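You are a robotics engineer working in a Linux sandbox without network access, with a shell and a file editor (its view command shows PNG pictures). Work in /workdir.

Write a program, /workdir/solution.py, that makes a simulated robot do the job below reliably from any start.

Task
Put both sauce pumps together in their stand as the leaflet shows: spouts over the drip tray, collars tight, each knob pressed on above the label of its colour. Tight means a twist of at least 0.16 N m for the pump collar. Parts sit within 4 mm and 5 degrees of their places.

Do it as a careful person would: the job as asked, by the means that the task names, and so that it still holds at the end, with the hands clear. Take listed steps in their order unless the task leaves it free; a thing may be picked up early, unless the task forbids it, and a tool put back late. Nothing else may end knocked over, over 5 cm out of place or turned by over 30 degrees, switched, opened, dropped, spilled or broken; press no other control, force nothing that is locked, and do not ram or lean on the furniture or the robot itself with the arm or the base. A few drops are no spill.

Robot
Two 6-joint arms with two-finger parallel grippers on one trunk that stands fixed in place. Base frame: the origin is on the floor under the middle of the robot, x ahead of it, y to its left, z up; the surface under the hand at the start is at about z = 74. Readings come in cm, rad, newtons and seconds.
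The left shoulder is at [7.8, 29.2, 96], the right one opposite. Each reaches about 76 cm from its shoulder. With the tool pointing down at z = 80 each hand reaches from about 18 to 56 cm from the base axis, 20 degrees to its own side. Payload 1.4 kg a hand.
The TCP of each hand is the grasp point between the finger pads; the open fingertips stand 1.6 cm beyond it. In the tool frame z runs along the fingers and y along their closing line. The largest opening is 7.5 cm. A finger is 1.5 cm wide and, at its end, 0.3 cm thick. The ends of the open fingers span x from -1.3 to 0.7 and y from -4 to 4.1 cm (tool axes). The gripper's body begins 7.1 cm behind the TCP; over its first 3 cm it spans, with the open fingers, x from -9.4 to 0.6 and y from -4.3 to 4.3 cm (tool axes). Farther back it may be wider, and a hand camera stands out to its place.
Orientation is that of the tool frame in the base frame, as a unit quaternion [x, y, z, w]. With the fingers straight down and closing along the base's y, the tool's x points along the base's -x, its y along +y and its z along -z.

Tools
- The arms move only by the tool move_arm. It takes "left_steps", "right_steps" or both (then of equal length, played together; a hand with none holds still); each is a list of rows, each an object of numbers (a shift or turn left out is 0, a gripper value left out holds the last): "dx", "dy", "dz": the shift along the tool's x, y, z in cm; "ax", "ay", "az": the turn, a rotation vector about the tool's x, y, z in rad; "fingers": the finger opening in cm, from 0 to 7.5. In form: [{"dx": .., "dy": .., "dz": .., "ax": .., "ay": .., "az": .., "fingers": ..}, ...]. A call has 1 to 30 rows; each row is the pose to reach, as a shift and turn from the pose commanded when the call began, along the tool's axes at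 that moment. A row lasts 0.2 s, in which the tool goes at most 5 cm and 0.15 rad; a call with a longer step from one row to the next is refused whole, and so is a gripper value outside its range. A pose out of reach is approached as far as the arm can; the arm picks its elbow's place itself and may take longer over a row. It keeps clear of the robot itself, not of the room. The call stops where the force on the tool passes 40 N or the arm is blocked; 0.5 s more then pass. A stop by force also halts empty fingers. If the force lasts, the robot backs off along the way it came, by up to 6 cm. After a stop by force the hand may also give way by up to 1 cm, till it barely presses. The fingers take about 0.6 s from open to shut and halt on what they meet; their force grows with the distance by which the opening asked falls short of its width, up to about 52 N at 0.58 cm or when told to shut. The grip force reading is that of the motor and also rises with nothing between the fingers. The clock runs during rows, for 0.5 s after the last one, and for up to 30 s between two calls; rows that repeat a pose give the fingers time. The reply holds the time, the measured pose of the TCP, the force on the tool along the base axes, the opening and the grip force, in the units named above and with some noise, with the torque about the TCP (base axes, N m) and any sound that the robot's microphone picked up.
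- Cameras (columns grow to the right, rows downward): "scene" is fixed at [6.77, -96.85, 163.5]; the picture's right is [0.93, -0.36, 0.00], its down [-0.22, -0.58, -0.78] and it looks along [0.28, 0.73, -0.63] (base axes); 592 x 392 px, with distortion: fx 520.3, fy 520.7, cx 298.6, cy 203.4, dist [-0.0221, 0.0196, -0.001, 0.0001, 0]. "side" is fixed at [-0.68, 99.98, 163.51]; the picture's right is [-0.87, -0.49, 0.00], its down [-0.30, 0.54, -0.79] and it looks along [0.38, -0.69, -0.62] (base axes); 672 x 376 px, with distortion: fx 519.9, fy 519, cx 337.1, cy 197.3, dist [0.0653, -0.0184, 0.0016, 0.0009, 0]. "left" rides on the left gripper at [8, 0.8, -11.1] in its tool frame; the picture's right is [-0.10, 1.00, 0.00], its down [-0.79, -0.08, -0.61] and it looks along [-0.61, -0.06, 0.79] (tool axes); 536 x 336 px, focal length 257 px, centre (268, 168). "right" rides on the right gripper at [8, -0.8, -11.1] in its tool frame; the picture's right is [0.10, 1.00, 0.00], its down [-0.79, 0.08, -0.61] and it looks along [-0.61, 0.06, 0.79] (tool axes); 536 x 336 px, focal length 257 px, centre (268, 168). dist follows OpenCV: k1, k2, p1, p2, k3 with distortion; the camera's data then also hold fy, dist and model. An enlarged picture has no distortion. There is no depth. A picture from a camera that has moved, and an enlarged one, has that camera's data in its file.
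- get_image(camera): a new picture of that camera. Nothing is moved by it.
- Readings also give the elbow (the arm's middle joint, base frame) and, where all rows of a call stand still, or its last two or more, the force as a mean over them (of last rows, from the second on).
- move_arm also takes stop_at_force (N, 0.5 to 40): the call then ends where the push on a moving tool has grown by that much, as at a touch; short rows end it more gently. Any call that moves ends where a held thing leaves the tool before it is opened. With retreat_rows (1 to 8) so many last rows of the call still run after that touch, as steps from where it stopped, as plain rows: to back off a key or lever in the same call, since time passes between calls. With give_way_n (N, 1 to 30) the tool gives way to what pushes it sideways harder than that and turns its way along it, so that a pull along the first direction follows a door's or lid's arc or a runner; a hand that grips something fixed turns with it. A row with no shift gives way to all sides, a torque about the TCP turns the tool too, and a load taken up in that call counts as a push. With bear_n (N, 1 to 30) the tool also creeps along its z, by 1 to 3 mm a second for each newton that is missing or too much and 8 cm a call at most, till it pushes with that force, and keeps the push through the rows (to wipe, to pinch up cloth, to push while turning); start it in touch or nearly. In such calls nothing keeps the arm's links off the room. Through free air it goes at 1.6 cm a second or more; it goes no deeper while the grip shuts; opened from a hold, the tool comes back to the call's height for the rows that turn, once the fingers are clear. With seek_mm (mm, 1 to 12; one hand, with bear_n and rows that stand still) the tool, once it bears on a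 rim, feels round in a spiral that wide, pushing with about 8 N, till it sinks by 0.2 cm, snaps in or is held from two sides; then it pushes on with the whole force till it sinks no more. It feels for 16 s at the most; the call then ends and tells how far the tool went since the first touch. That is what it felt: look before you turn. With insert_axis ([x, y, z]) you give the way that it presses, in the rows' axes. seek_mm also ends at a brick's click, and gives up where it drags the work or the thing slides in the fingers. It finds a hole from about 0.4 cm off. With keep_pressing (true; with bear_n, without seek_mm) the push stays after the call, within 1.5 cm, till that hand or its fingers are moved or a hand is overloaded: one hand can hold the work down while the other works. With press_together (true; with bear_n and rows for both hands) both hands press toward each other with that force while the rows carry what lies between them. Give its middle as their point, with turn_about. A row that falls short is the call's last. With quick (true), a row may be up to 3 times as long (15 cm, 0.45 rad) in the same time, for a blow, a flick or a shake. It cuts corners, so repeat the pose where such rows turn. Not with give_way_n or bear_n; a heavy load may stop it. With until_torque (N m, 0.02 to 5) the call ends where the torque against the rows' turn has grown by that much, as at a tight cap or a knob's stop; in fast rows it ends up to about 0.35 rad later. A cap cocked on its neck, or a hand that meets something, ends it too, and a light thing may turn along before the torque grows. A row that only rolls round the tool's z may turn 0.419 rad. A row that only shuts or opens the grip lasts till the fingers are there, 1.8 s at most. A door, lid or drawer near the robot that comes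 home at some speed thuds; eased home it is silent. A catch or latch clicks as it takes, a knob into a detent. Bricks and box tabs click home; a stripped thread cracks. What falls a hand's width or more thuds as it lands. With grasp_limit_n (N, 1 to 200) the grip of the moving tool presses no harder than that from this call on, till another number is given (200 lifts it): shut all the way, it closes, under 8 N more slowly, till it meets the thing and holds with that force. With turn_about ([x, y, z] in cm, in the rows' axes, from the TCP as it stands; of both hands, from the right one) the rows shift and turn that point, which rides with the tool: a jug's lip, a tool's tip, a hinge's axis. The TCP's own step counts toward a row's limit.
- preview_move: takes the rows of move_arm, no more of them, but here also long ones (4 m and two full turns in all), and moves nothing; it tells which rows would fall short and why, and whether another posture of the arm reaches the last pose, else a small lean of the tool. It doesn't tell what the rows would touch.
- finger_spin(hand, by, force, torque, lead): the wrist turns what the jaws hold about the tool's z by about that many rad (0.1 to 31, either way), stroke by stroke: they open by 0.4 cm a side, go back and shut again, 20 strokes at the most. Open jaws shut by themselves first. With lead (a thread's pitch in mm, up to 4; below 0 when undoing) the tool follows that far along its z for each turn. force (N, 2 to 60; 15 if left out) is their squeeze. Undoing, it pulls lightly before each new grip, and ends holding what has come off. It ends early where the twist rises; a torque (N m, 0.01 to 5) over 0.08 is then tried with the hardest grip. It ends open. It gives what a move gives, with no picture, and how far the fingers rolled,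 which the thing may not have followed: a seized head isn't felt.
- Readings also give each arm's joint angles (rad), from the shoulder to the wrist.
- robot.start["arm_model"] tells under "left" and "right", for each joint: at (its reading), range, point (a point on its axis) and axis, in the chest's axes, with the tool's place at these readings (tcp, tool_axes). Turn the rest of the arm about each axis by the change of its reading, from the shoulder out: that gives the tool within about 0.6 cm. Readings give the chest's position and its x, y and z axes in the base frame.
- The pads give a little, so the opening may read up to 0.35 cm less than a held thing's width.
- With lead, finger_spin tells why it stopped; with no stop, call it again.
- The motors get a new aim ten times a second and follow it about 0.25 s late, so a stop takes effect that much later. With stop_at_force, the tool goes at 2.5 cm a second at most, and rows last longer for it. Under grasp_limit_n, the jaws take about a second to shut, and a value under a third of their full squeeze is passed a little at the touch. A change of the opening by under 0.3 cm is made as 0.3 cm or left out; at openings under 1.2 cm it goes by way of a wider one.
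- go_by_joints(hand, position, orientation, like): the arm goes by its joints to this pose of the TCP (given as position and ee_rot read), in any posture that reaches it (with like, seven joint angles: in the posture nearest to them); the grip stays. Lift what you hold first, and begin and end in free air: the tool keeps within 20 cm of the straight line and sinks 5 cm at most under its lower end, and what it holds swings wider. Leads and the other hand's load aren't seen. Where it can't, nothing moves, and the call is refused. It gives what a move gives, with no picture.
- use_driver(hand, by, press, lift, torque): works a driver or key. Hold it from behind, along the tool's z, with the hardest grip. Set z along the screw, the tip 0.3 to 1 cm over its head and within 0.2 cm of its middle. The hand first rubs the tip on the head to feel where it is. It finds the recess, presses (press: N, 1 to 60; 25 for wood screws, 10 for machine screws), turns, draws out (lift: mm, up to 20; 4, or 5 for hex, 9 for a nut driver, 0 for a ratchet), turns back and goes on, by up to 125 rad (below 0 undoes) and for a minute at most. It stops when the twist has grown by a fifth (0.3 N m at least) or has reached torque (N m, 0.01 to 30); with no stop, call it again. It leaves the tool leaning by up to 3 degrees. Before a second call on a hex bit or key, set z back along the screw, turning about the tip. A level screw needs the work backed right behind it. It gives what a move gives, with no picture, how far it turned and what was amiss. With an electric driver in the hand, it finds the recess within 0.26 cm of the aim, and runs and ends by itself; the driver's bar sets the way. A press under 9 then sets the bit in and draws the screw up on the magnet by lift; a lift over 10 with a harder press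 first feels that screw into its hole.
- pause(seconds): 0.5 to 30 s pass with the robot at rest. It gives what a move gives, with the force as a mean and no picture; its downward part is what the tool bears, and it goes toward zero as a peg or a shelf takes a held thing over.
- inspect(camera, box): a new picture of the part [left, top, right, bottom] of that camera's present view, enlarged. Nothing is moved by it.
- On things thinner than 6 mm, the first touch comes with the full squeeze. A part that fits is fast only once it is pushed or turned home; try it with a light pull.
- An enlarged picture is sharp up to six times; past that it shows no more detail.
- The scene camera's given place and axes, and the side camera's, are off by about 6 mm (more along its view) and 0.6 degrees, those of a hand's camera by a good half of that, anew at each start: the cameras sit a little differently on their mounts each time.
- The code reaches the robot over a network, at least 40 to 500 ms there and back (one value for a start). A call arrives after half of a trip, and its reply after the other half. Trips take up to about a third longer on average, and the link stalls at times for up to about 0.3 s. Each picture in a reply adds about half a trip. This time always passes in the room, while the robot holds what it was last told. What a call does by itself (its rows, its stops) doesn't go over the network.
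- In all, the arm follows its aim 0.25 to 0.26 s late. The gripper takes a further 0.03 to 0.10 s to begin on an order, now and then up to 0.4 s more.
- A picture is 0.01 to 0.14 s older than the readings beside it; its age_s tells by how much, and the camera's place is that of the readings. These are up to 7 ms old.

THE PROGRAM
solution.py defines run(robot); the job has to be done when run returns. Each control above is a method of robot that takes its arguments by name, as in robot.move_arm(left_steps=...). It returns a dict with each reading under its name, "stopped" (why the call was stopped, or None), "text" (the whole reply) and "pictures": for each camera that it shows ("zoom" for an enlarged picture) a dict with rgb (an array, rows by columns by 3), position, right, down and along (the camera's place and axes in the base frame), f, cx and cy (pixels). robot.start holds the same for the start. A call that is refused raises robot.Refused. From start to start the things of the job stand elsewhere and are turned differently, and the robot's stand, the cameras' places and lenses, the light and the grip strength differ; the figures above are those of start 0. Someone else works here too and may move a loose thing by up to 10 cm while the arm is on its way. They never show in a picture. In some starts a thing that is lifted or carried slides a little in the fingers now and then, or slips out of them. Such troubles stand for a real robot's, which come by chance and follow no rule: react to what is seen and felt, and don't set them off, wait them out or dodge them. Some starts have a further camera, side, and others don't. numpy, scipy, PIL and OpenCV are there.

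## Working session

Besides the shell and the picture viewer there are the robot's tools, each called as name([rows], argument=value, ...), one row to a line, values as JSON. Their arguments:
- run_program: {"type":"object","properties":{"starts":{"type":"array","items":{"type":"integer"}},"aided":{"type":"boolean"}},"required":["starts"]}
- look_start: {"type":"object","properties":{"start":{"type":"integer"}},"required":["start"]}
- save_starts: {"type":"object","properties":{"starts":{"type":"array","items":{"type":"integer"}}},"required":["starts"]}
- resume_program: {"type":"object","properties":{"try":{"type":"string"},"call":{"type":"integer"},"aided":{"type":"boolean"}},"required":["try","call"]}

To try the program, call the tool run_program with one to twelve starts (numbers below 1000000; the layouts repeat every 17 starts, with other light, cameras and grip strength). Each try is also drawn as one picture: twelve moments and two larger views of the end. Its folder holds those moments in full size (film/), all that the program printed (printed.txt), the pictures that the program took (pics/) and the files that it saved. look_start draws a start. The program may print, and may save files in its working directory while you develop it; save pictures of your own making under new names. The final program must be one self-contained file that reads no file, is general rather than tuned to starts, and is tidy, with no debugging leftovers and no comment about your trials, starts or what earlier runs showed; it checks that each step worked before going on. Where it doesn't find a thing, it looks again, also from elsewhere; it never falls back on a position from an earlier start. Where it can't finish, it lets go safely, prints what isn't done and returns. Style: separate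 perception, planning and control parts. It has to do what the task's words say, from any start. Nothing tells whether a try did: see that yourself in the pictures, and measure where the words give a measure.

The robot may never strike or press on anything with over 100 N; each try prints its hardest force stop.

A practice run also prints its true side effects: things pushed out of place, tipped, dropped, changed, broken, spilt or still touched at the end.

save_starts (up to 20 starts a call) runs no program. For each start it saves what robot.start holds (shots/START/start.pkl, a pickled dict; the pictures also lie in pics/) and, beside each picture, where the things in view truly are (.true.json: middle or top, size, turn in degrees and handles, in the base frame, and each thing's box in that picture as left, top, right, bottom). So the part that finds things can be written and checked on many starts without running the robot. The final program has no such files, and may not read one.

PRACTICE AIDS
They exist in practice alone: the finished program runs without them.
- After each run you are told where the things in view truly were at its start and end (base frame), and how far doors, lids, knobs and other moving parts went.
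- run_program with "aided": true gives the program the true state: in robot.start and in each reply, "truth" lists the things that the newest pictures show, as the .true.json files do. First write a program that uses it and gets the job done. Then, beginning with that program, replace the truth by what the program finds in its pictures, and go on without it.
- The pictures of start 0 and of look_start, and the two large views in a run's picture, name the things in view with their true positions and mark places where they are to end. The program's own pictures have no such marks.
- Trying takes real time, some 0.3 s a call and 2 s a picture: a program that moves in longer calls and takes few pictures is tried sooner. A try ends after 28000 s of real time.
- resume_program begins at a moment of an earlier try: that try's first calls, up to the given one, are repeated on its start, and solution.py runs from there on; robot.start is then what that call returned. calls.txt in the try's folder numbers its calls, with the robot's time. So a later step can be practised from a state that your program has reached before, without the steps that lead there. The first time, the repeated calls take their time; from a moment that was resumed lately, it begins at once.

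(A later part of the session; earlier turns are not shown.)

View /tmp/scenes0.png

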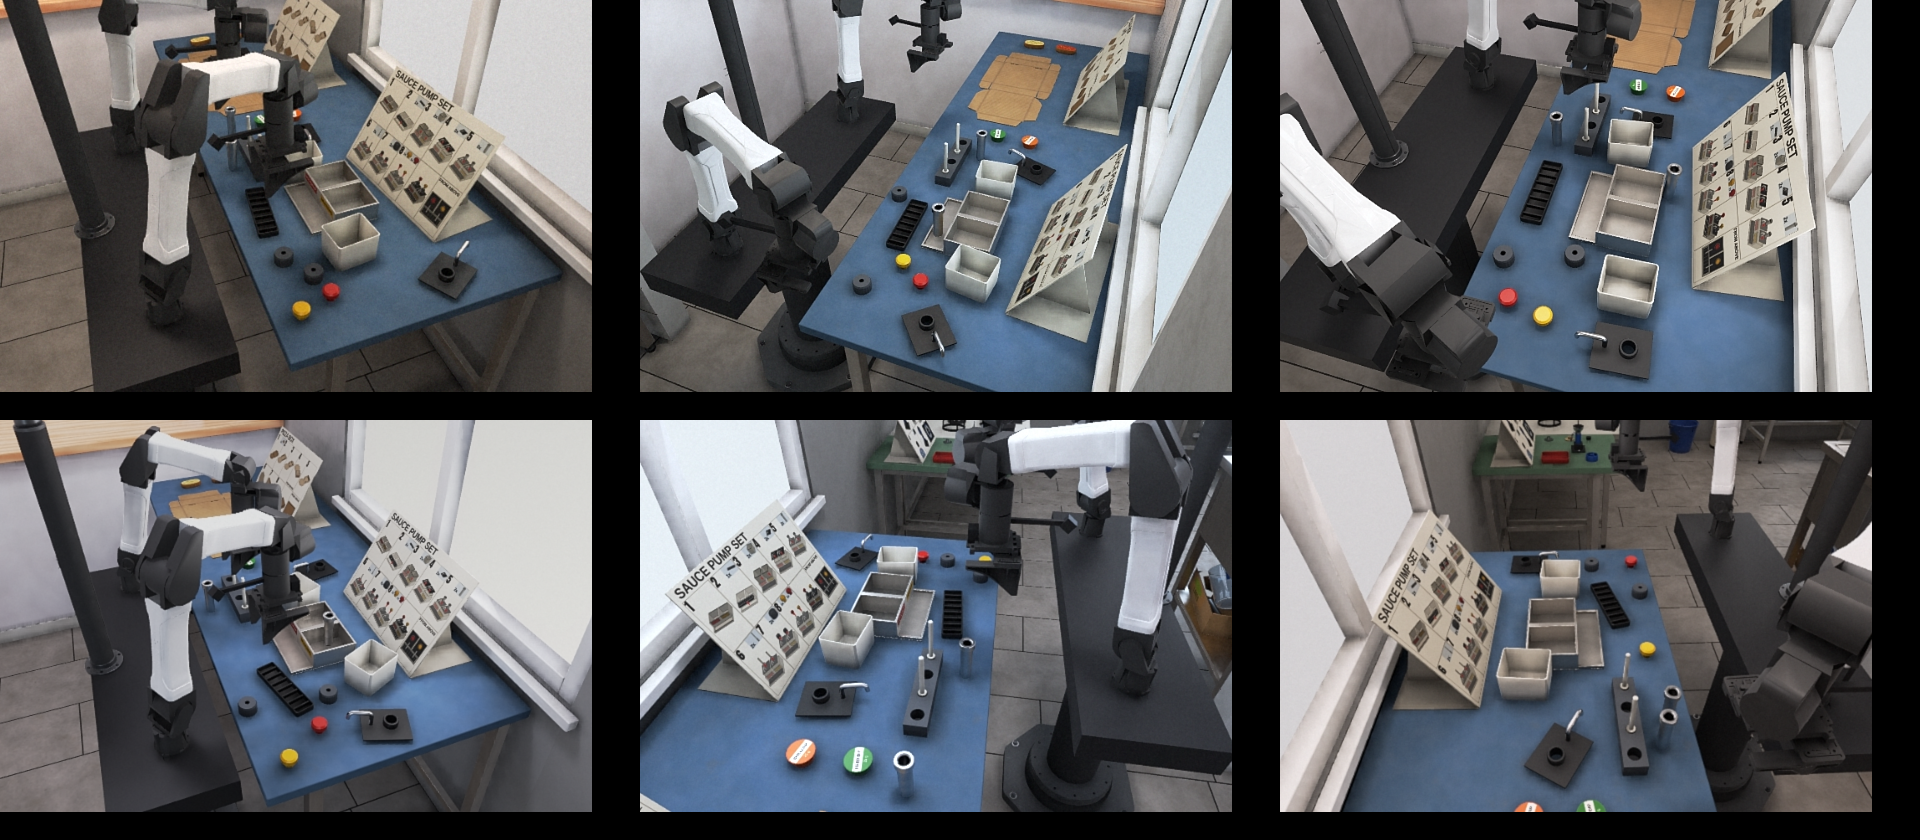

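View /tmp/scenes1.png

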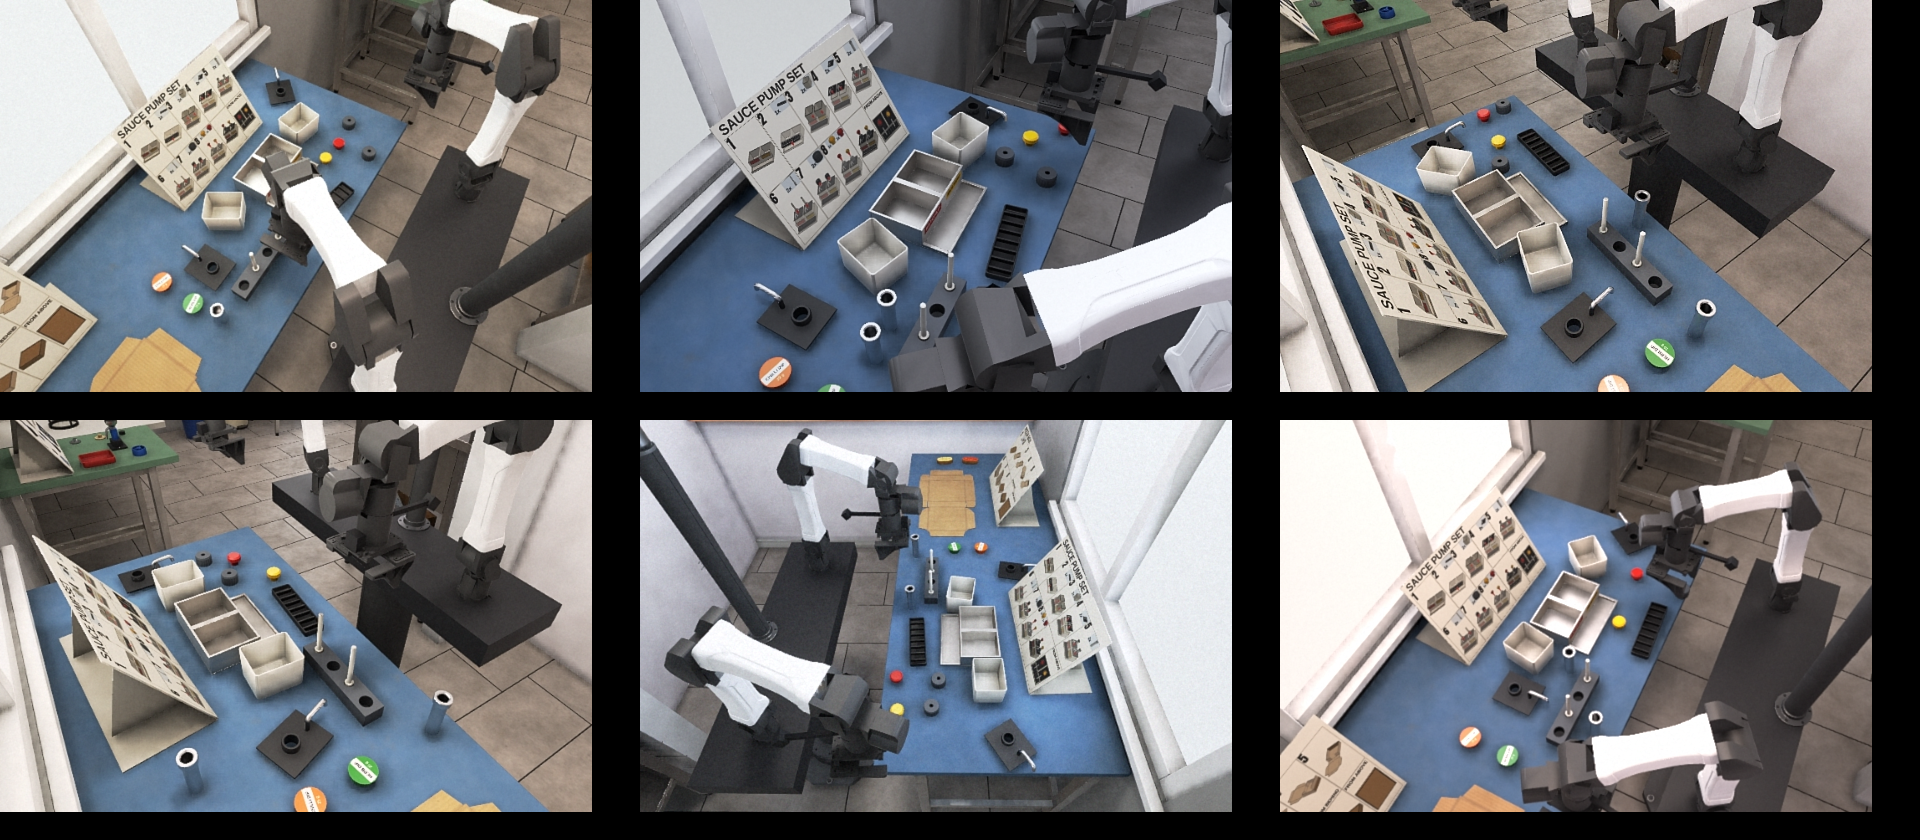

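View /tmp/scenes2.png

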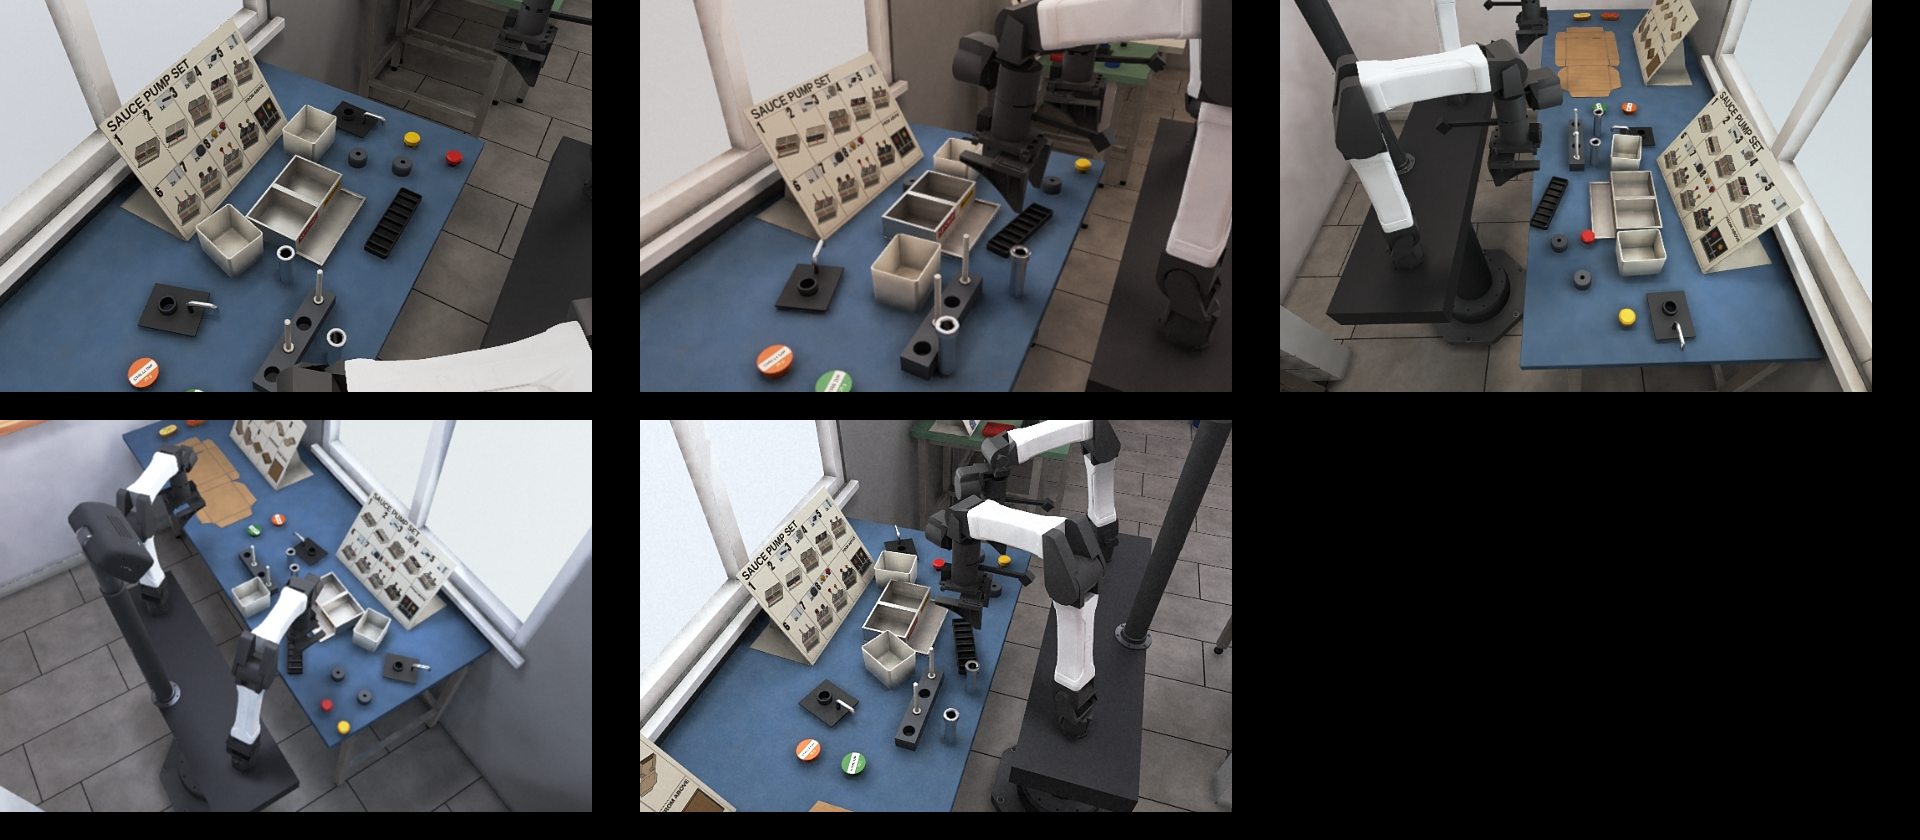

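```bash
cd /workdir; cat > /tmp/l.py <<'EOF'
import json,glob,pickle,numpy as np
for i in range(17):
    T={}
    for f in glob.glob(f'shots/{i}/pics/*.true.json'):
        for t in json.load(open(f))['things']:
            T[(t['name'],tuple(t['centre']))]=t
    s=pickle.load(open(f'shots/{i}/start.pkl','rb'))
    print(i, list(s['pictures']), s['chest position'], s['left_position'], s['right_position'], np.round(s['pictures']['scene']['position']))
    print('   ', '; '.join(f"{k[0].replace('pump ','')} {k[1][0]:.0f},{k[1][1]:.0f},{k[1][2]:.1f} y{T[k]['yaw']:.0f}" + (f" T{T[k]['tilt']}" if T[k]['tilt'] else '') for k in sorted(T)))
    print('   ', {k[0].replace('pump ',''):T[k]['size'] for k in sorted(T)} if i<4 else '')
EOF
python3 /tmp/l.py
```

```text
0 ['scene', 'right', 'left', 'side'] [0.0, -0.01, 95.98] [28.4, 17.46, 102.94] [30.75, -12.83, 97.86] [  7. -97. 164.]
    drip tray 35,4,74.9 y-96; barrel 34,26,79.0 y-94; barrel 38,44,79.0 y-165; collar 35,-14,75.4 y107; collar 39,-22,75.4 y99; lid 59,34,76.8 y-5; lid 70,-32,76.8 y120; plunger 40,20,81.1 y-90; plunger 40,31,81.1 y-90; red knob 41,-29,75.5 y-77; sauce jar 50,-18,78.0 y-85; sauce jar 51,17,78.0 y-96; yellow knob 33,-31,75.5 y-146
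    {'drip tray': [19.0, 5.3, 1.8], 'barrel': [3.4, 3.2, 10.1], 'collar': [4.6, 4.6, 2.8], 'lid': [9.4, 15.1, 5.7], 'plunger': [1.9, 1.9, 13.4], 'red knob': [3.8, 3.8, 3.0], 'sauce jar': [9.0, 11.0, 8.0], 'yellow knob': [3.8, 3.8, 3.0]}
1 ['scene', 'right', 'left', 'side'] [0.0, 0.0, 95.99] [21.54, 51.18, 97.69] [29.78, -40.56, 97.52] [ 81. -91. 175.]Traceback (most recent call last):
  File "/tmp/l.py", line 9, in <module>
    print('   ', '; '.join(f"{k[0].replace('pump ','')} {k[1][0]:.0f},{k[1][1]:.0f},{k[1][2]:.1f} y{T[k]['yaw']:.0f}" + (f" T{T[k]['tilt']}" if T[k]['tilt'] else '') for k in sorted(T)))
                 ~~~~~~~~~^^^^^^^^^^^^^^^^^^^^^^^^^^^^^^^^^^^^^^^^^^^^^^^^^^^^^^^^^^^^^^^^^^^^^^^^^^^^^^^^^^^^^^^^^^^^^^^^^^^^^^^^^^^^^^^^^^^^^^^^^^^^^^^^^^^^^^^^^^^^^^^^^^^^^^^^^^^^^^^
  File "/tmp/l.py", line 9, in <genexpr>
    print('   ', '; '.join(f"{k[0].replace('pump ','')} {k[1][0]:.0f},{k[1][1]:.0f},{k[1][2]:.1f} y{T[k]['yaw']:.0f}" + (f" T{T[k]['tilt']}" if T[k]['tilt'] else '') for k in sorted(T)))
                                                                                                    ~~~~^^^^^^^
KeyError: 'yaw'
```

```bash
cd /workdir; cat > /tmp/l.py <<'EOF'
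import json,glob,pickle,numpy as np
for i in range(17):
    T={}
    for f in glob.glob(f'shots/{i}/pics/*.true.json'):
        for t in json.load(open(f))['things']:
            T[(t['name'],tuple(t['centre']))]=t
    s=pickle.load(open(f'shots/{i}/start.pkl','rb'))
    print(i, list(s['pictures']), np.round(s['left_position']), np.round(s['right_position']), np.round(s['pictures']['scene']['position']))
    print('   ', '; '.join(f"{k[0].replace('pump ','')} {k[1][0]:.0f},{k[1][1]:.0f}" + (f" y{T[k].get('yaw')}" if any(w in k[0] for w in ('lid','jar','tray')) else '')+ (f" z{k[1][2]}" if 'barrel' in k[0] else '') for k in sorted(T)))
    for k in T:
        if 'yaw' not in T[k]: print('   ',T[k])
EOF
python3 /tmp/l.py
```

```text
0 ['scene', 'right', 'left', 'side'] [ 28.  17. 103.] [ 31. -13.  98.] [  7. -97. 164.]
    drip tray 35,4 y-96.0; barrel 34,26 z79.0; barrel 38,44 z79.0; collar 35,-14; collar 39,-22; lid 59,34 y-5.0; lid 70,-32 y120.0; plunger 40,20; plunger 40,31; red knob 41,-29; sauce jar 50,-18 y-85.0; sauce jar 51,17 y-96.0; yellow knob 33,-31
1 ['scene', 'right', 'left', 'side'] [22. 51. 98.] [ 30. -41.  98.] [ 81. -91. 175.]
    drip tray 38,2 y-89.0; herb dip pot 50,52; pizza box lid flap 46,64 yNone; pizza box right lid wing 36,75 yNone; barrel 47,2 z79.4; barrel 47,40 z79.0; collar 30,13; collar 36,-22; lid 57,-29 y41.0; lid 63,39 y-109.0; plunger 40,25; plunger 40,36; red knob 49,-16; sauce jar 56,25 y-85.0; sauce jar 60,-11 y83.0; yellow knob 42,-11
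    {'name': 'pizza box right lid wing', 'centre': [35.9, 74.7, 74.1], 'handles': [[34.6, 73.6, 74.1]], 'moves': 'turns', 'axis': [0.0, 1.0, 0.0], 'pivot': [37.8, 75.0, 74.1], 'now': 0.0, 'shut_open': [90.0, 0.0], 'box': [385, 98, 506, 136]}
    {'name': 'pizza box lid flap', 'centre': [46.5, 63.9, 74.1], 'handles': [[46.5, 62.7, 74.1]], 'moves': 'turns', 'axis': [-1.0, 0.0, 0.0], 'pivot': [46.5, 65.9, 74.1], 'now': 0.0, 'shut_open': [90.0, 0.0], 'box': [355, 139, 381, 168]}
2 ['scene', 'right', 'left', 'side'] [32. 23. 98.] [ 29. -42.  98.] [ 56. -59. 163.]
    chilli dip pot 56,52; drip tray 29,7 y91.0; herb dip pot 44,52; barrel 28,25 z79.0; barrel 59,15 z79.0; collar 27,-13; collar 42,-8; lid 49,38 y-86.0; lid 54,-26 y-86.0; plunger 36,25; plunger 36,36; red knob 32,-22; sauce jar 47,26 y-82.0; sauce jar 55,-14 y92.0; yellow knob 40,-24
3 ['scene', 'right', 'left', 'side'] [30. 13. 98.] [ 30. -15.  98.] [   6. -102.  168.]
    drip tray 36,-13 y103.0; herb dip pot 44,48; barrel 26,27 z79.0; barrel 53,-1 z79.4; collar 25,-16; collar 45,-20; lid 52,-32 y-110.0; lid 63,35 y-79.0; plunger 36,20; plunger 36,31; red knob 39,-28; sauce jar 52,20 y19.0; sauce jar 57,-18 y-67.0; yellow knob 29,-35
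4 ['scene', 'right', 'left', 'side'] [29. 16. 98.] [ 32. -10.  98.] [ 33.  89. 144.]
    drip tray 43,0 y96.0; barrel 37,22 z79.0; barrel 45,51 z79.0; collar 37,-18; collar 48,-25; lid 64,33 y-81.0; lid 76,-25 y-17.0; plunger 46,20; plunger 46,31; red knob 56,-26; sauce jar 61,-15 y97.0; sauce jar 66,18 y-6.0; yellow knob 36,-26
5 ['scene', 'right', 'left', 'side'] [ 22.  50. 101.] [ 29. -42.  98.] [ 53.  78. 149.]
    drip tray 41,-12 y-75.0; herb dip pot 50,48; pizza box lid flap 46,59 yNone; pizza box right lid wing 36,70 yNone; barrel 32,27 z79.0; barrel 34,33 z79.0; collar 31,-16; collar 44,-31; lid 54,33 y-32.0; lid 62,-32 y-91.0; plunger 40,20; plunger 40,31; red knob 32,-31; sauce jar 54,-19 y-94.0; sauce jar 62,16 y85.0; yellow knob 33,8
    {'name': 'pizza box right lid wing', 'centre': [35.9, 69.7, 74.1], 'handles': [[34.6, 68.6, 74.1]], 'moves': 'turns', 'axis': [0.0, 1.0, 0.0], 'pivot': [37.8, 70.0, 74.1], 'now': 0.0, 'shut_open': [90.0, 0.0], 'box': [352, 115, 460, 141]}
    {'name': 'pizza box lid flap', 'centre': [46.5, 58.9, 74.1], 'handles': [[46.5, 57.7, 74.1]], 'moves': 'turns', 'axis': [-1.0, 0.0, 0.0], 'pivot': [46.5, 60.9, 74.1], 'now': 0.0, 'shut_open': [90.0, 0.0], 'box': [318, 148, 338, 212]}
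6 ['scene', 'right', 'left', 'side'] [31. 11. 98.] [ 25. -48.  98.] [ 17.  39. 171.]
    drip tray 39,-12 y-102.0; herb dip pot 54,32; barrel 46,31 z79.0; barrel 47,-8 z79.0; collar 37,-36; collar 49,-45; lid 59,22 y89.0; lid 80,-47 y44.0; plunger 46,5; plunger 46,16; red knob 47,-34; sauce jar 62,-33 y-12.0; sauce jar 63,7 y-59.0; yellow knob 48,-27
7 ['scene', 'right', 'left', 'side'] [24. 49. 98.] [ 32. -11.  98.] [ 26.  68. 159.]
    drip tray 40,4 y-82.0; herb dip pot 54,48; pizza box lid flap 52,59 yNone; pizza box right lid wing 41,70 yNone; barrel 52,37 z79.0; barrel 53,31 z79.0; collar 38,-18; collar 49,-20; lid 60,-32 y-105.0; lid 71,36 y87.0; plunger 46,20; plunger 46,31; red knob 39,-36; sauce jar 60,-17 y164.0; sauce jar 62,21 y69.0; yellow knob 45,-29
    {'name': 'pizza box right lid wing', 'centre': [40.9, 69.7, 74.1], 'handles': [[39.6, 68.6, 74.1]], 'moves': 'turns', 'axis': [0.0, 1.0, 0.0], 'pivot': [42.8, 70.0, 74.1], 'now': 0.0, 'shut_open': [90.0, 0.0], 'box': [362, 140, 472, 166]}
    {'name': 'pizza box lid flap', 'centre': [51.5, 58.9, 74.1], 'handles': [[51.5, 57.7, 74.1]], 'moves': 'turns', 'axis': [-1.0, 0.0, 0.0], 'pivot': [51.5, 60.9, 74.1], 'now': 0.0, 'shut_open': [90.0, 0.0], 'box': [329, 189, 339, 231]}
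8 ['scene', 'right', 'left', 'side'] [33. 21. 98.] [ 28. -43.  98.] [ 80.  62. 150.]
    chilli dip pot 60,48; drip tray 35,-12 y-91.0; herb dip pot 50,48; barrel 31,22 z79.0; barrel 41,48 z79.0; collar 33,-36; collar 47,-14; lid 55,-31 y-87.0; lid 56,34 y-85.0; plunger 40,20; plunger 40,31; red knob 40,-35; sauce jar 55,19 y162.0; sauce jar 60,-17 y40.0; yellow knob 43,-22
9 ['scene', 'right', 'left', 'side'] [30. 25. 98.] [ 29. -42.  98.] [ 80.  73. 145.]
    chilli dip pot 60,48; drip tray 36,3 y86.0; herb dip pot 50,48; pizza box lid flap 46,59 yNone; barrel 32,47 z79.0; barrel 75,34 z79.0; collar 45,-17; collar 47,-29; lid 54,35 y-72.0; lid 63,-30 y-90.0; plunger 40,20; plunger 40,31; red knob 40,-24; sauce jar 52,20 y86.0; sauce jar 58,-16 y-93.0; yellow knob 34,-12
    {'name': 'pizza box lid flap', 'centre': [46.5, 58.9, 74.1], 'handles': [[46.5, 57.7, 74.1]], 'moves': 'turns', 'axis': [-1.0, 0.0, 0.0], 'pivot': [46.5, 60.9, 74.1], 'now': 0.0, 'shut_open': [90.0, 0.0], 'box': [453, 101, 527, 187]}
10 ['scene', 'right', 'left', 'side'] [30. 25. 98.] [ 30. -40.  98.] [ 50. -62. 169.]
    drip tray 41,5 y-86.0; herb dip pot 54,52; barrel 38,21 z79.0; barrel 39,49 z79.0; collar 47,-19; collar 49,-10; lid 69,-31 y32.0; lid 79,39 y80.0; plunger 46,25; plunger 46,36; red knob 36,-9; sauce jar 56,23 y171.0; sauce jar 63,-11 y-179.0; yellow knob 37,-20
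11 ['scene', 'right', 'left', 'side'] [26. 46. 98.] [ 30. -15.  98.] [ 18.  69. 201.]
    drip tray 37,-13 y94.0; pizza box lid flap 52,49 yNone; pizza box right back ear 40,72; pizza box right lid wing 41,60 yNone; barrel 38,22 z79.0; barrel 52,8 z79.0; collar 33,-31; collar 43,-41; lid 57,-46 y53.0; lid 59,21 y-90.0; plunger 46,10; plunger 46,21; red knob 48,-30; sauce jar 63,-27 y47.0; sauce jar 64,9 y80.0; yellow knob 46,-11
    {'name': 'pizza box right lid wing', 'centre': [40.9, 59.7, 74.1], 'handles': [[39.6, 58.6, 74.1]], 'moves': 'turns', 'axis': [0.0, 1.0, 0.0], 'pivot': [42.8, 60.0, 74.1], 'now': 0.0, 'shut_open': [90.0, 0.0], 'box': [309, 120, 416, 155]}
    {'name': 'pizza box lid flap', 'centre': [51.5, 48.9, 74.1], 'handles': [[51.5, 47.7, 74.1]], 'moves': 'turns', 'axis': [-1.0, 0.0, 0.0], 'pivot': [51.5, 50.9, 74.1], 'now': 0.0, 'shut_open': [90.0, 0.0], 'box': [282, 157, 312, 224]}
    {'name': 'pizza box right back ear', 'centre': [40.0, 71.6, 74.1], 'handles': [[40.4, 69.6, 74.1]], 'moves': 'turns', 'axis': [-1.0, 0.0, 0.0], 'pivot': [39.9, 74.3, 74.1], 'now': 0.0, 'shut_open': [90.0, 0.0], 'box': [418, 102, 463, 134]}
12 ['scene', 'right', 'left', 'side'] [26. 46. 98.] [ 26. -46.  98.] [ 25.  58. 165.]
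    drip tray 41,-11 y89.0; herb dip pot 54,42; pizza box lid flap 52,54 yNone; pizza box right lid wing 41,65 yNone; barrel 38,23 z79.0; barrel 54,13 z79.0; collar 46,-27; collar 56,-24; lid 62,-36 y-94.0; lid 67,29 y-71.0; plunger 46,15; plunger 46,26; red knob 36,-35; sauce jar 67,13 y-106.0; sauce jar 69,-22 y178.0; yellow knob 47,-36
    {'name': 'pizza box right lid wing', 'centre': [40.9, 64.7, 74.1], 'handles': [[39.6, 63.6, 74.1]], 'moves': 'turns', 'axis': [0.0, 1.0, 0.0], 'pivot': [42.8, 65.0, 74.1], 'now': 0.0, 'shut_open': [90.0, 0.0], 'box': [348, 106, 464, 140]}
    {'name': 'pizza box lid flap', 'centre': [51.5, 53.9, 74.1], 'handles': [[51.5, 52.7, 74.1]], 'moves': 'turns', 'axis': [-1.0, 0.0, 0.0], 'pivot': [51.5, 55.9, 74.1], 'now': 0.0, 'shut_open': [90.0, 0.0], 'box': [319, 147, 338, 209]}
13 ['scene', 'right', 'left', 'side'] [31. 24. 98.] [27. -4. 98.] [ 16.  87. 139.]
    drip tray 37,3 y77.0; herb dip pot 50,52; barrel 32,21 z79.0; barrel 37,41 z79.0; collar 36,-17; collar 66,-2; lid 58,-28 y-87.0; lid 67,34 y19.0; plunger 40,25; plunger 40,36; red knob 44,-21; sauce jar 50,28 y3.0; sauce jar 58,-12 y-177.0; yellow knob 31,-28
14 ['scene', 'right', 'left', 'side'] [28. 44. 98.] [ 28. -18. 102.] [ 44. -74. 158.]
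    drip tray 37,-6 y71.0; herb dip pot 54,38; pizza box lid flap 52,49 yNone; pizza box right lid wing 41,60 yNone; barrel 51,10 z79.0; barrel 53,25 z79.0; collar 40,-20; collar 46,-32; lid 65,23 y-91.0; lid 67,-43 y3.0; plunger 46,10; plunger 46,21; red knob 48,-19; sauce jar 61,-26 y-87.0; sauce jar 61,10 y-9.0; yellow knob 56,-42
    {'name': 'pizza box right lid wing', 'centre': [40.9, 59.7, 74.1], 'handles': [[39.6, 58.6, 74.1]], 'moves': 'turns', 'axis': [0.0, 1.0, 0.0], 'pivot': [42.8, 60.0, 74.1], 'now': 0.0, 'shut_open': [90.0, 0.0], 'box': [327, 119, 442, 147]}
    {'name': 'pizza box lid flap', 'centre': [51.5, 48.9, 74.1], 'handles': [[51.5, 47.7, 74.1]], 'moves': 'turns', 'axis': [-1.0, 0.0, 0.0], 'pivot': [51.5, 50.9, 74.1], 'now': 0.0, 'shut_open': [90.0, 0.0], 'box': [298, 149, 323, 219]}
15 ['scene', 'right', 'left', 'side'] [ 24.  49. 103.] [ 32. -10.  98.] [ -6. -77. 230.]
    drip tray 40,-2 y-121.0; herb dip pot 54,52; pizza box lid flap 52,64 yNone; pizza box right lid wing 41,75 yNone; barrel 55,23 z79.0; barrel 58,30 z79.0; collar 47,-18; collar 50,-29; lid 67,34 y-168.0; lid 68,-28 y44.0; plunger 46,25; plunger 46,36; red knob 38,-25; sauce jar 37,23 y90.0; sauce jar 66,-10 y-64.0; yellow knob 38,-34
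    {'name': 'pizza box right lid wing', 'centre': [40.9, 74.7, 74.1], 'handles': [[39.6, 73.6, 74.1]], 'moves': 'turns', 'axis': [0.0, 1.0, 0.0], 'pivot': [42.8, 75.0, 74.1], 'now': 0.0, 'shut_open': [90.0, 0.0], 'box': [369, 129, 464, 151]}
    {'name': 'pizza box lid flap', 'centre': [51.5, 63.9, 74.1], 'handles': [[51.5, 62.7, 74.1]], 'moves': 'turns', 'axis': [-1.0, 0.0, 0.0], 'pivot': [51.5, 65.9, 74.1], 'now': 0.0, 'shut_open': [90.0, 0.0], 'box': [333, 153, 365, 213]}
16 ['scene', 'right', 'left', 'side'] [30. 15. 98.] [ 31. -13.  98.] [ 15.  97. 179.]
    drip tray 36,6 y-68.0; herb dip pot 50,48; barrel 31,19 z79.0; barrel 32,34 z79.0; collar 34,-18; collar 42,-32; lid 61,34 y-110.0; lid 68,-30 y31.0; plunger 40,20; plunger 40,31; red knob 53,-24; sauce jar 52,19 y62.0; sauce jar 63,-14 y-85.0; yellow knob 34,-32
```

```bash
cd /workdir; cat > solution.py <<'EOF'
import numpy as np, time, os, sys
def run(robot):
    print(os.getcwd(), sys.version, os.cpu_count())
    def show(tag, f, **k):
        t=time.time()
        try:
            r=f(**k)
        except robot.Refused as e:
            print(tag,'REFUSED',e); return
        print('==',tag, round(time.time()-t,2), [ (c,p['rgb'].shape) for c,p in r['pictures'].items()], [k for k in r])
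        print(r['text'][:900])
        return r
    show('move',robot.move_arm,right_steps=[{'dz':-2},{'dz':-4}])
    show('prev',robot.preview_move,right_steps=[{'dx':-30,'dz':5}])
    show('prev',robot.preview_move,right_steps=[{'dx':-5}])
    show('pause',robot.pause,seconds=0.5)
    show('img',robot.get_image,camera='right')
    show('gbj',robot.go_by_joints,hand='right',position=[35,-30,100],orientation=[0,1,0,0])
    show('gbj',robot.go_by_joints,hand='left',position=[35,30,100],orientation=[0,1,0,0])
    show('img',robot.get_image,camera='scene')
    show('insp',robot.inspect,camera='right',box=[200,100,300,200])
    show('insp',robot.inspect,camera='right',box=[200.5,100.5,220,220])
    show('insp',robot.inspect,camera='right',box=[-20,-20,220,120])
    show('insp',robot.inspect,camera='scene',box=[0,0,592,392])
    t=time.time(); a=np.random.rand(500,500); 
    for i in range(20): a@a
    print(time.time()-t)
EOF
```

```text
(no output)
```

run_program(starts=[0])

```text
start 0: the program ran to its end; ended at 7 s after 12 calls; force stops 0; side effects: none; picture: runs/003_start0/film.png
truly, at the start (base frame, cm): sauce jar middle [51.1, 17.2, 78.0], turned -96.0 degrees; pump lid middle [58.8, 34.0, 76.8], turned -5.0 degrees; pump barrel middle [38.3, 44.0, 79.0], turned -165.0 degrees; pump plunger middle [40.5, 31.2, 81.1], turned -90.0 degrees; sauce jar middle [50.1, -18.0, 78.0], turned -85.0 degrees; pump lid middle [69.8, -31.9, 76.8], turned 120.0 degrees; pump barrel middle [33.7, 26.4, 79.0], turned -94.0 degrees; pump plunger middle [40.5, 20.2, 81.1], turned -90.0 degrees; drip tray middle [35.2, 4.0, 74.9], turned -96.0 degrees; pump collar middle [39.3, -21.9, 75.4], turned 99.0 degrees; red pump knob middle [40.6,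 -28.7, 75.5], turned -77.0 degrees; pump collar middle [34.8, -14.4, 75.4], turned 107.0 degrees; yellow pump knob middle [32.8, -31.2, 75.5], turned -146.0 degrees
truly, at the end (base frame, cm): sauce jar middle [51.1, 17.2, 78.0], turned -96.0 degrees; pump lid middle [58.8, 34.0, 76.8], turned -5.0 degrees; pump barrel middle [38.3, 44.0, 79.0], turned -165.0 degrees; pump plunger middle [40.5, 31.2, 81.1], turned -90.0 degrees; sauce jar middle [50.1, -18.0, 78.0], turned -85.0 degrees; pump lid middle [69.8, -31.9, 76.8], turned 120.0 degrees; pump barrel middle [33.7, 26.4, 79.0], turned -94.0 degrees; pump plunger middle [40.5, 20.2, 81.1], turned -90.0 degrees; drip tray middle [35.2, 4.0, 74.9], turned -96.0 degrees; pump collar middle [39.3, -21.9, 75.4], turned 99.0 degrees; red pump knob middle [40.6, -28.7, 75.5], turned -77.0 degrees; pump collar middle [34.8, -14.4, 75.4], turned 107.0 degrees; yellow pump knob middle [32.8, -31.2, 75.5], turned -146.0 degrees; herb dip pot middle [49.5, 47.5, 75.1], turned -80.0 degrees; chilli dip pot middle [60.5, 47.5, 75.1], turned -105.0 degrees; pizza box lid flap middle [46.5, 58.9, 74.1], turned to 0.0 degrees (shut 90.0, open 0.0)
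truly, parts that move: pizza box lid flap turns from 90 (shut) to 0 (open) degrees: 0 at the start, 0 to 0 on the way, 0 at the end
tion', 'chest axes', 'pictures']
clock: 4.4
left_position: [28.41, 17.46, 102.94]
left_ee_rot: [0.002, 1.0, -0.006, 0.003]
left_wrist_force: [-1.0, 0.2, -0.5]
left_wrist_torque: [0.0, 0.0, 0.02]
left_opening: 7.49
left_finger_force: 0.0
left_joint angles: [0.433, 0.099, 0.0, 1.524, 1.51, 1.562, 0.429]
left_elbow: [10.2, 28.11, 122.31]
right_position: [35.14, -29.78, 99.95]
right_ee_rot: [-0.002, 1.0, -0.001, -0.003]
right_wrist_force: [3.9, 1.2, 0.9]
right_wrist_torque: [-0.03, -0.02, -0.04]
right_opening: 7.49
right_finger_force: 0.0
right_joint angles: [0.007, 0.251, 0.0, 1.466, 1.431, 1.573, 0.005]
right_elbow: [14.59, -29.9, 121.61]
chest position: [0.0, -0.01, 95.98]
chest axes: [[1.0, -0.0001, 0.0], [0.0001, 1.0, 0.0], [0.0, 0.0, 1.0]]
== gbj 0.31 [] ['stopped', 'text', 'clock', 'left_position', 'left_ee_rot', 'left_wrist_force', 'left_wrist_torque', 'left_opening', 'left_finger_force', 'left_joint angles', 'left_elbow', 'right_position', 'right_ee_rot', 'right_wrist_force', 'right_wrist_torque', 'right_opening', 'right_finger_force', 'right_joint angles', 'right_elbow', 'chest position', 'chest axes', 'pictures']
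clock: 5.7
left_position: [34.73, 29.78, 100.12]
left_ee_rot: [0.002, 1.0, 0.0, 0.001]
left_wrist_force: [-5.8, -0.9, -2.7]
left_wrist_torque: [-0.04, 0.01, 0.09]
left_opening: 7.49
left_finger_force: 0.1
left_joint angles: [0.007, 0.229, 0.0, 1.485, 1.426, 1.571, 0.003]
left_elbow: [13.99, 29.88, 121.71]
right_position: [35.12, -29.88, 99.9]
right_ee_rot: [-0.001, 1.0, -0.002, -0.003]
right_wrist_force: [3.6, 0.2, 1.0]
right_wrist_torque: [-0.02, -0.01, -0.07]
right_opening: 7.49
right_finger_force: 0.1
right_joint angles: [0.005, 0.251, 0.0, 1.466, 1.431, 1.574, 0.003]
right_elbow: [14.6, -30.0, 121.59]
chest position: [0.0, -0.01, 95.98]
chest axes: [[1.0, 0.0, 0.0], [0.0, 1.0, 0.0], [0.0, 0.0, 1.0]]
== img 0.62 [('scene', (392, 592, 3))] ['stopped', 'text', 'taken', 'pictures']
taken
== insp 0.3 [('zoom', (336, 536, 3))] ['stopped', 'text', '3.36 times; it has an f, cx and cy of its own', 'pictures']
3.36 times; it has an f, cx and cy of its own
== insp 0.3 [('zoom', (336, 536, 3))] ['stopped', 'text', '2.81 times; it has an f, cx and cy of its own', 'pictures']
2.81 times; it has an f, cx and cy of its own
insp REFUSED -20 is not a number from 0 to 536
== insp 0.48 [('zoom', (393, 592, 3))] ['stopped', 'text', '0.99 times; it has an f, cx and cy of its own', 'pictures']
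0.99 times; it has an f, cx and cy of its own
0.07190942764282227
```

```bash
cd /workdir; d=$(ls -d runs/*|tail -1); cat $d/printed.txt | cut -c1-420; ls $d/pics; cat $d/calls.txt
```

```text
/workdir/runs/003_start0 3.13.15 (main, Aug  5 2026, 12:25:43) [GCC 15.3.0] 2
== move 0.3 [] ['stopped', 'text', 'clock', 'left_position', 'left_ee_rot', 'left_wrist_force', 'left_wrist_torque', 'left_opening', 'left_finger_force', 'left_joint angles', 'left_elbow', 'right_position', 'right_ee_rot', 'right_wrist_force', 'right_wrist_torque', 'right_opening', 'right_finger_force', 'right_joint angles', 'right_elbow', "right joints allow a turn about the tool's z of", 'chest position', 'chest ax
clock: 1.1
left_position: [28.41, 17.47, 102.94]
left_ee_rot: [0.001, 1.0, -0.006, 0.003]
left_wrist_force: [0.1, -0.1, -0.4]
left_wrist_torque: [-0.01, 0.02, 0.02]
left_opening: 7.49
left_finger_force: 0.1
left_joint angles: [0.431, 0.099, 0.0, 1.524, 1.51, 1.562, 0.429]
left_elbow: [10.2, 28.11, 122.31]
right_position: [30.55, -12.95, 101.91]
right_ee_rot: [-0.002, 1.0, 0.007, 0.003]
right_wrist_force: [-4.3, -3.3, -3.5]
right_wrist_torque: [0.02, -0.07, -0.01]
right_opening: 7.49
right_finger_force: 0.1
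right_joint angles: [0.529, 0.246, 0.0, 1.389, 1.491, 1.562, 0.525]
right_elbow: [13.3, -25.73, 121.59]
right joints allow a turn about the tool's z of: [1.571, -2.793]
chest position: [0.0, -0.01, 95.98]
chest axes: [[1.0, 0.0, 0.0], [0.0, 1.0, 0.0], [0.0, 0.0, 1.0]]
== prev 0.12 [] ['stopped', 'text', 'right hand would fall short', 'pictures']
right hand would fall short: row 1 (row 1: joint 4 at its end (1 is at the shoulder); short by 24.8 cm and 0.0 rad; no clear posture reaches the last pose from here)
== prev 0.09 [] ['stopped', 'text', 'right hand would fall short', 'pictures']
right hand would fall short: row 1 (row 1: joint 4 at its end (1 is at the shoulder); short by 1.8 cm and 0.0 rad; no clear posture reaches the last pose from here; it does with the tool turned by [0.262, 0.0, 0.0] rad about the base axes)
== pause 0.29 [] ['stopped', 'text', 'clock', 'left_position', 'left_ee_rot', 'left_wrist_force', 'left_mean force', 'left_wrist_torque', 'left_opening', 'left_finger_force', 'left_joint angles', 'left_elbow', 'right_position', 'right_ee_rot', 'right_wrist_force', 'right_mean force', 'right_wrist_torque', 'right_opening', 'right_finger_force', 'right_joint angles', 'right_elbow', 'chest position', 'chest axes', 'pict
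clock: 2.8
left_position: [28.41, 17.47, 102.94]
left_ee_rot: [0.001, 1.0, -0.006, 0.003]
left_wrist_force: [0.3, -0.7, 0.0]
left_mean force: [-0.13, 0.03, 0.2]
left_wrist_torque: [-0.01, -0.01, 0.02]
left_opening: 7.49
left_finger_force: 0.0
left_joint angles: [0.431, 0.099, 0.0, 1.524, 1.51, 1.562, 0.429]
left_elbow: [10.2, 28.11, 122.31]
right_position: [30.57, -12.94, 101.92]
right_ee_rot: [-0.002, 1.0, 0.007, 0.004]
right_wrist_force: [-3.2, -1.6, -3.3]
right_mean force: [-3.65, -2.11, -2.8]
right_wrist_torque: [0.04, -0.04, 0.0]
right_opening: 7.49
right_finger_force: 0.1
right_joint angles: [0.529, 0.246, 0.0, 1.389, 1.491, 1.562, 0.525]
right_elbow: [13.3, -25.73, 121.59]
chest position: [0.0, -0.01, 95.98]
chest axes: [[1.0, 0.0, 0.0], [0.0, 1.0, 0.0], [0.0, 0.0, 1.0]]
== img 0.37 [('right', (336, 536, 3))] ['stopped', 'text', 'taken', 'pictures']
taken
== gbj 0.36 [] ['stopped', 'text', 'clock', 'left_position', 'left_ee_rot', 'left_wrist_force', 'left_wrist_torque', 'left_opening', 'left_finger_force', 'left_joint angles', 'left_elbow', 'right_position', 'right_ee_rot', 'right_wrist_force', 'right_wrist_torque', 'right_opening', 'right_finger_force', 'right_joint angles', 'right_elbow', 'chest position', 'chest axes', 'pictures']
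clock: 4.4
left_position: [28.41, 17.46, 102.94]
left_ee_rot: [0.002, 1.0, -0.006, 0.003]
left_wrist_force: [-1.0, 0.2, -0.5]
left_wrist_torque: [0.0, 0.0, 0.02]
left_opening: 7.49
left_finger_force: 0.0
left_joint angles: [0.433, 0.099, 0.0, 1.524, 1.51, 1.562, 0.429]
left_elbow: [10.2, 28.11, 122.31]
right_position: [35.14, -29.78, 99.95]
right_ee_rot: [-0.002, 1.0, -0.001, -0.003]
right_wrist_force: [3.9, 1.2, 0.9]
right_wrist_torque: [-0.03, -0.02, -0.04]
right_opening: 7.49
right_finger_force: 0.0
right_joint angles: [0.007, 0.251, 0.0, 1.466, 1.431, 1.573, 0.005]
right_elbow: [14.59, -29.9, 121.61]
chest position: [0.0, -0.01, 95.98]
chest axes: [[1.0, -0.0001, 0.0], [0.0001, 1.0, 0.0], [0.0, 0.0, 1.0]]
== gbj 0.31 [] ['stopped', 'text', 'clock', 'left_position', 'left_ee_rot', 'left_wrist_force', 'left_wrist_torque', 'left_opening', 'left_finger_force', 'left_joint angles', 'left_elbow', 'right_position', 'right_ee_rot', 'right_wrist_force', 'right_wrist_torque', 'right_opening', 'right_finger_force', 'right_joint angles', 'right_elbow', 'chest position', 'chest axes', 'pictures']
clock: 5.7
left_position: [34.73, 29.78, 100.12]
left_ee_rot: [0.002, 1.0, 0.0, 0.001]
left_wrist_force: [-5.8, -0.9, -2.7]
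left_wrist_torque: [-0.04, 0.01, 0.09]
left_opening: 7.49
left_finger_force: 0.1
left_joint angles: [0.007, 0.229, 0.0, 1.485, 1.426, 1.571, 0.003]
left_elbow: [13.99, 29.88, 121.71]
right_position: [35.12, -29.88, 99.9]
right_ee_rot: [-0.001, 1.0, -0.002, -0.003]
right_wrist_force: [3.6, 0.2, 1.0]
right_wrist_torque: [-0.02, -0.01, -0.07]
right_opening: 7.49
right_finger_force: 0.1
right_joint angles: [0.005, 0.251, 0.0, 1.466, 1.431, 1.574, 0.003]
right_elbow: [14.6, -30.0, 121.59]
chest position: [0.0, -0.01, 95.98]
chest axes: [[1.0, 0.0, 0.0], [0.0, 1.0, 0.0], [0.0, 0.0, 1.0]]
== img 0.62 [('scene', (392, 592, 3))] ['stopped', 'text', 'taken', 'pictures']
taken
== insp 0.3 [('zoom', (336, 536, 3))] ['stopped', 'text', '3.36 times; it has an f, cx and cy of its own', 'pictures']
3.36 times; it has an f, cx and cy of its own
== insp 0.3 [('zoom', (336, 536, 3))] ['stopped', 'text', '2.81 times; it has an f, cx and cy of its own', 'pictures']
2.81 times; it has an f, cx and cy of its own
insp REFUSED -20 is not a number from 0 to 536
== insp 0.48 [('zoom', (393, 592, 3))] ['stopped', 'text', '0.99 times; it has an f, cx and cy of its own', 'pictures']
0.99 times; it has an f, cx and cy of its own
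0.07190942764282227
000_left.json
000_left.png
000_right.json
000_right.png
000_scene.json
000_scene.png
000_side.json
000_side.png
005_right.json
005_right.png
009_scene.json
009_scene.png
010_zoom.json
010_zoom.png
011_zoom.json
011_zoom.png
012_zoom.json
012_zoom.png
1 1.1 s move_arm
2 1.3 s preview_move
3 1.5 s preview_move
4 2.8 s pause
5 3.0 s get_image
6 4.4 s go_by_joints
7 5.7 s go_by_joints
8 5.9 s get_image
9 6.2 s inspect
10 6.6 s inspect
11 7.2 s inspect
```

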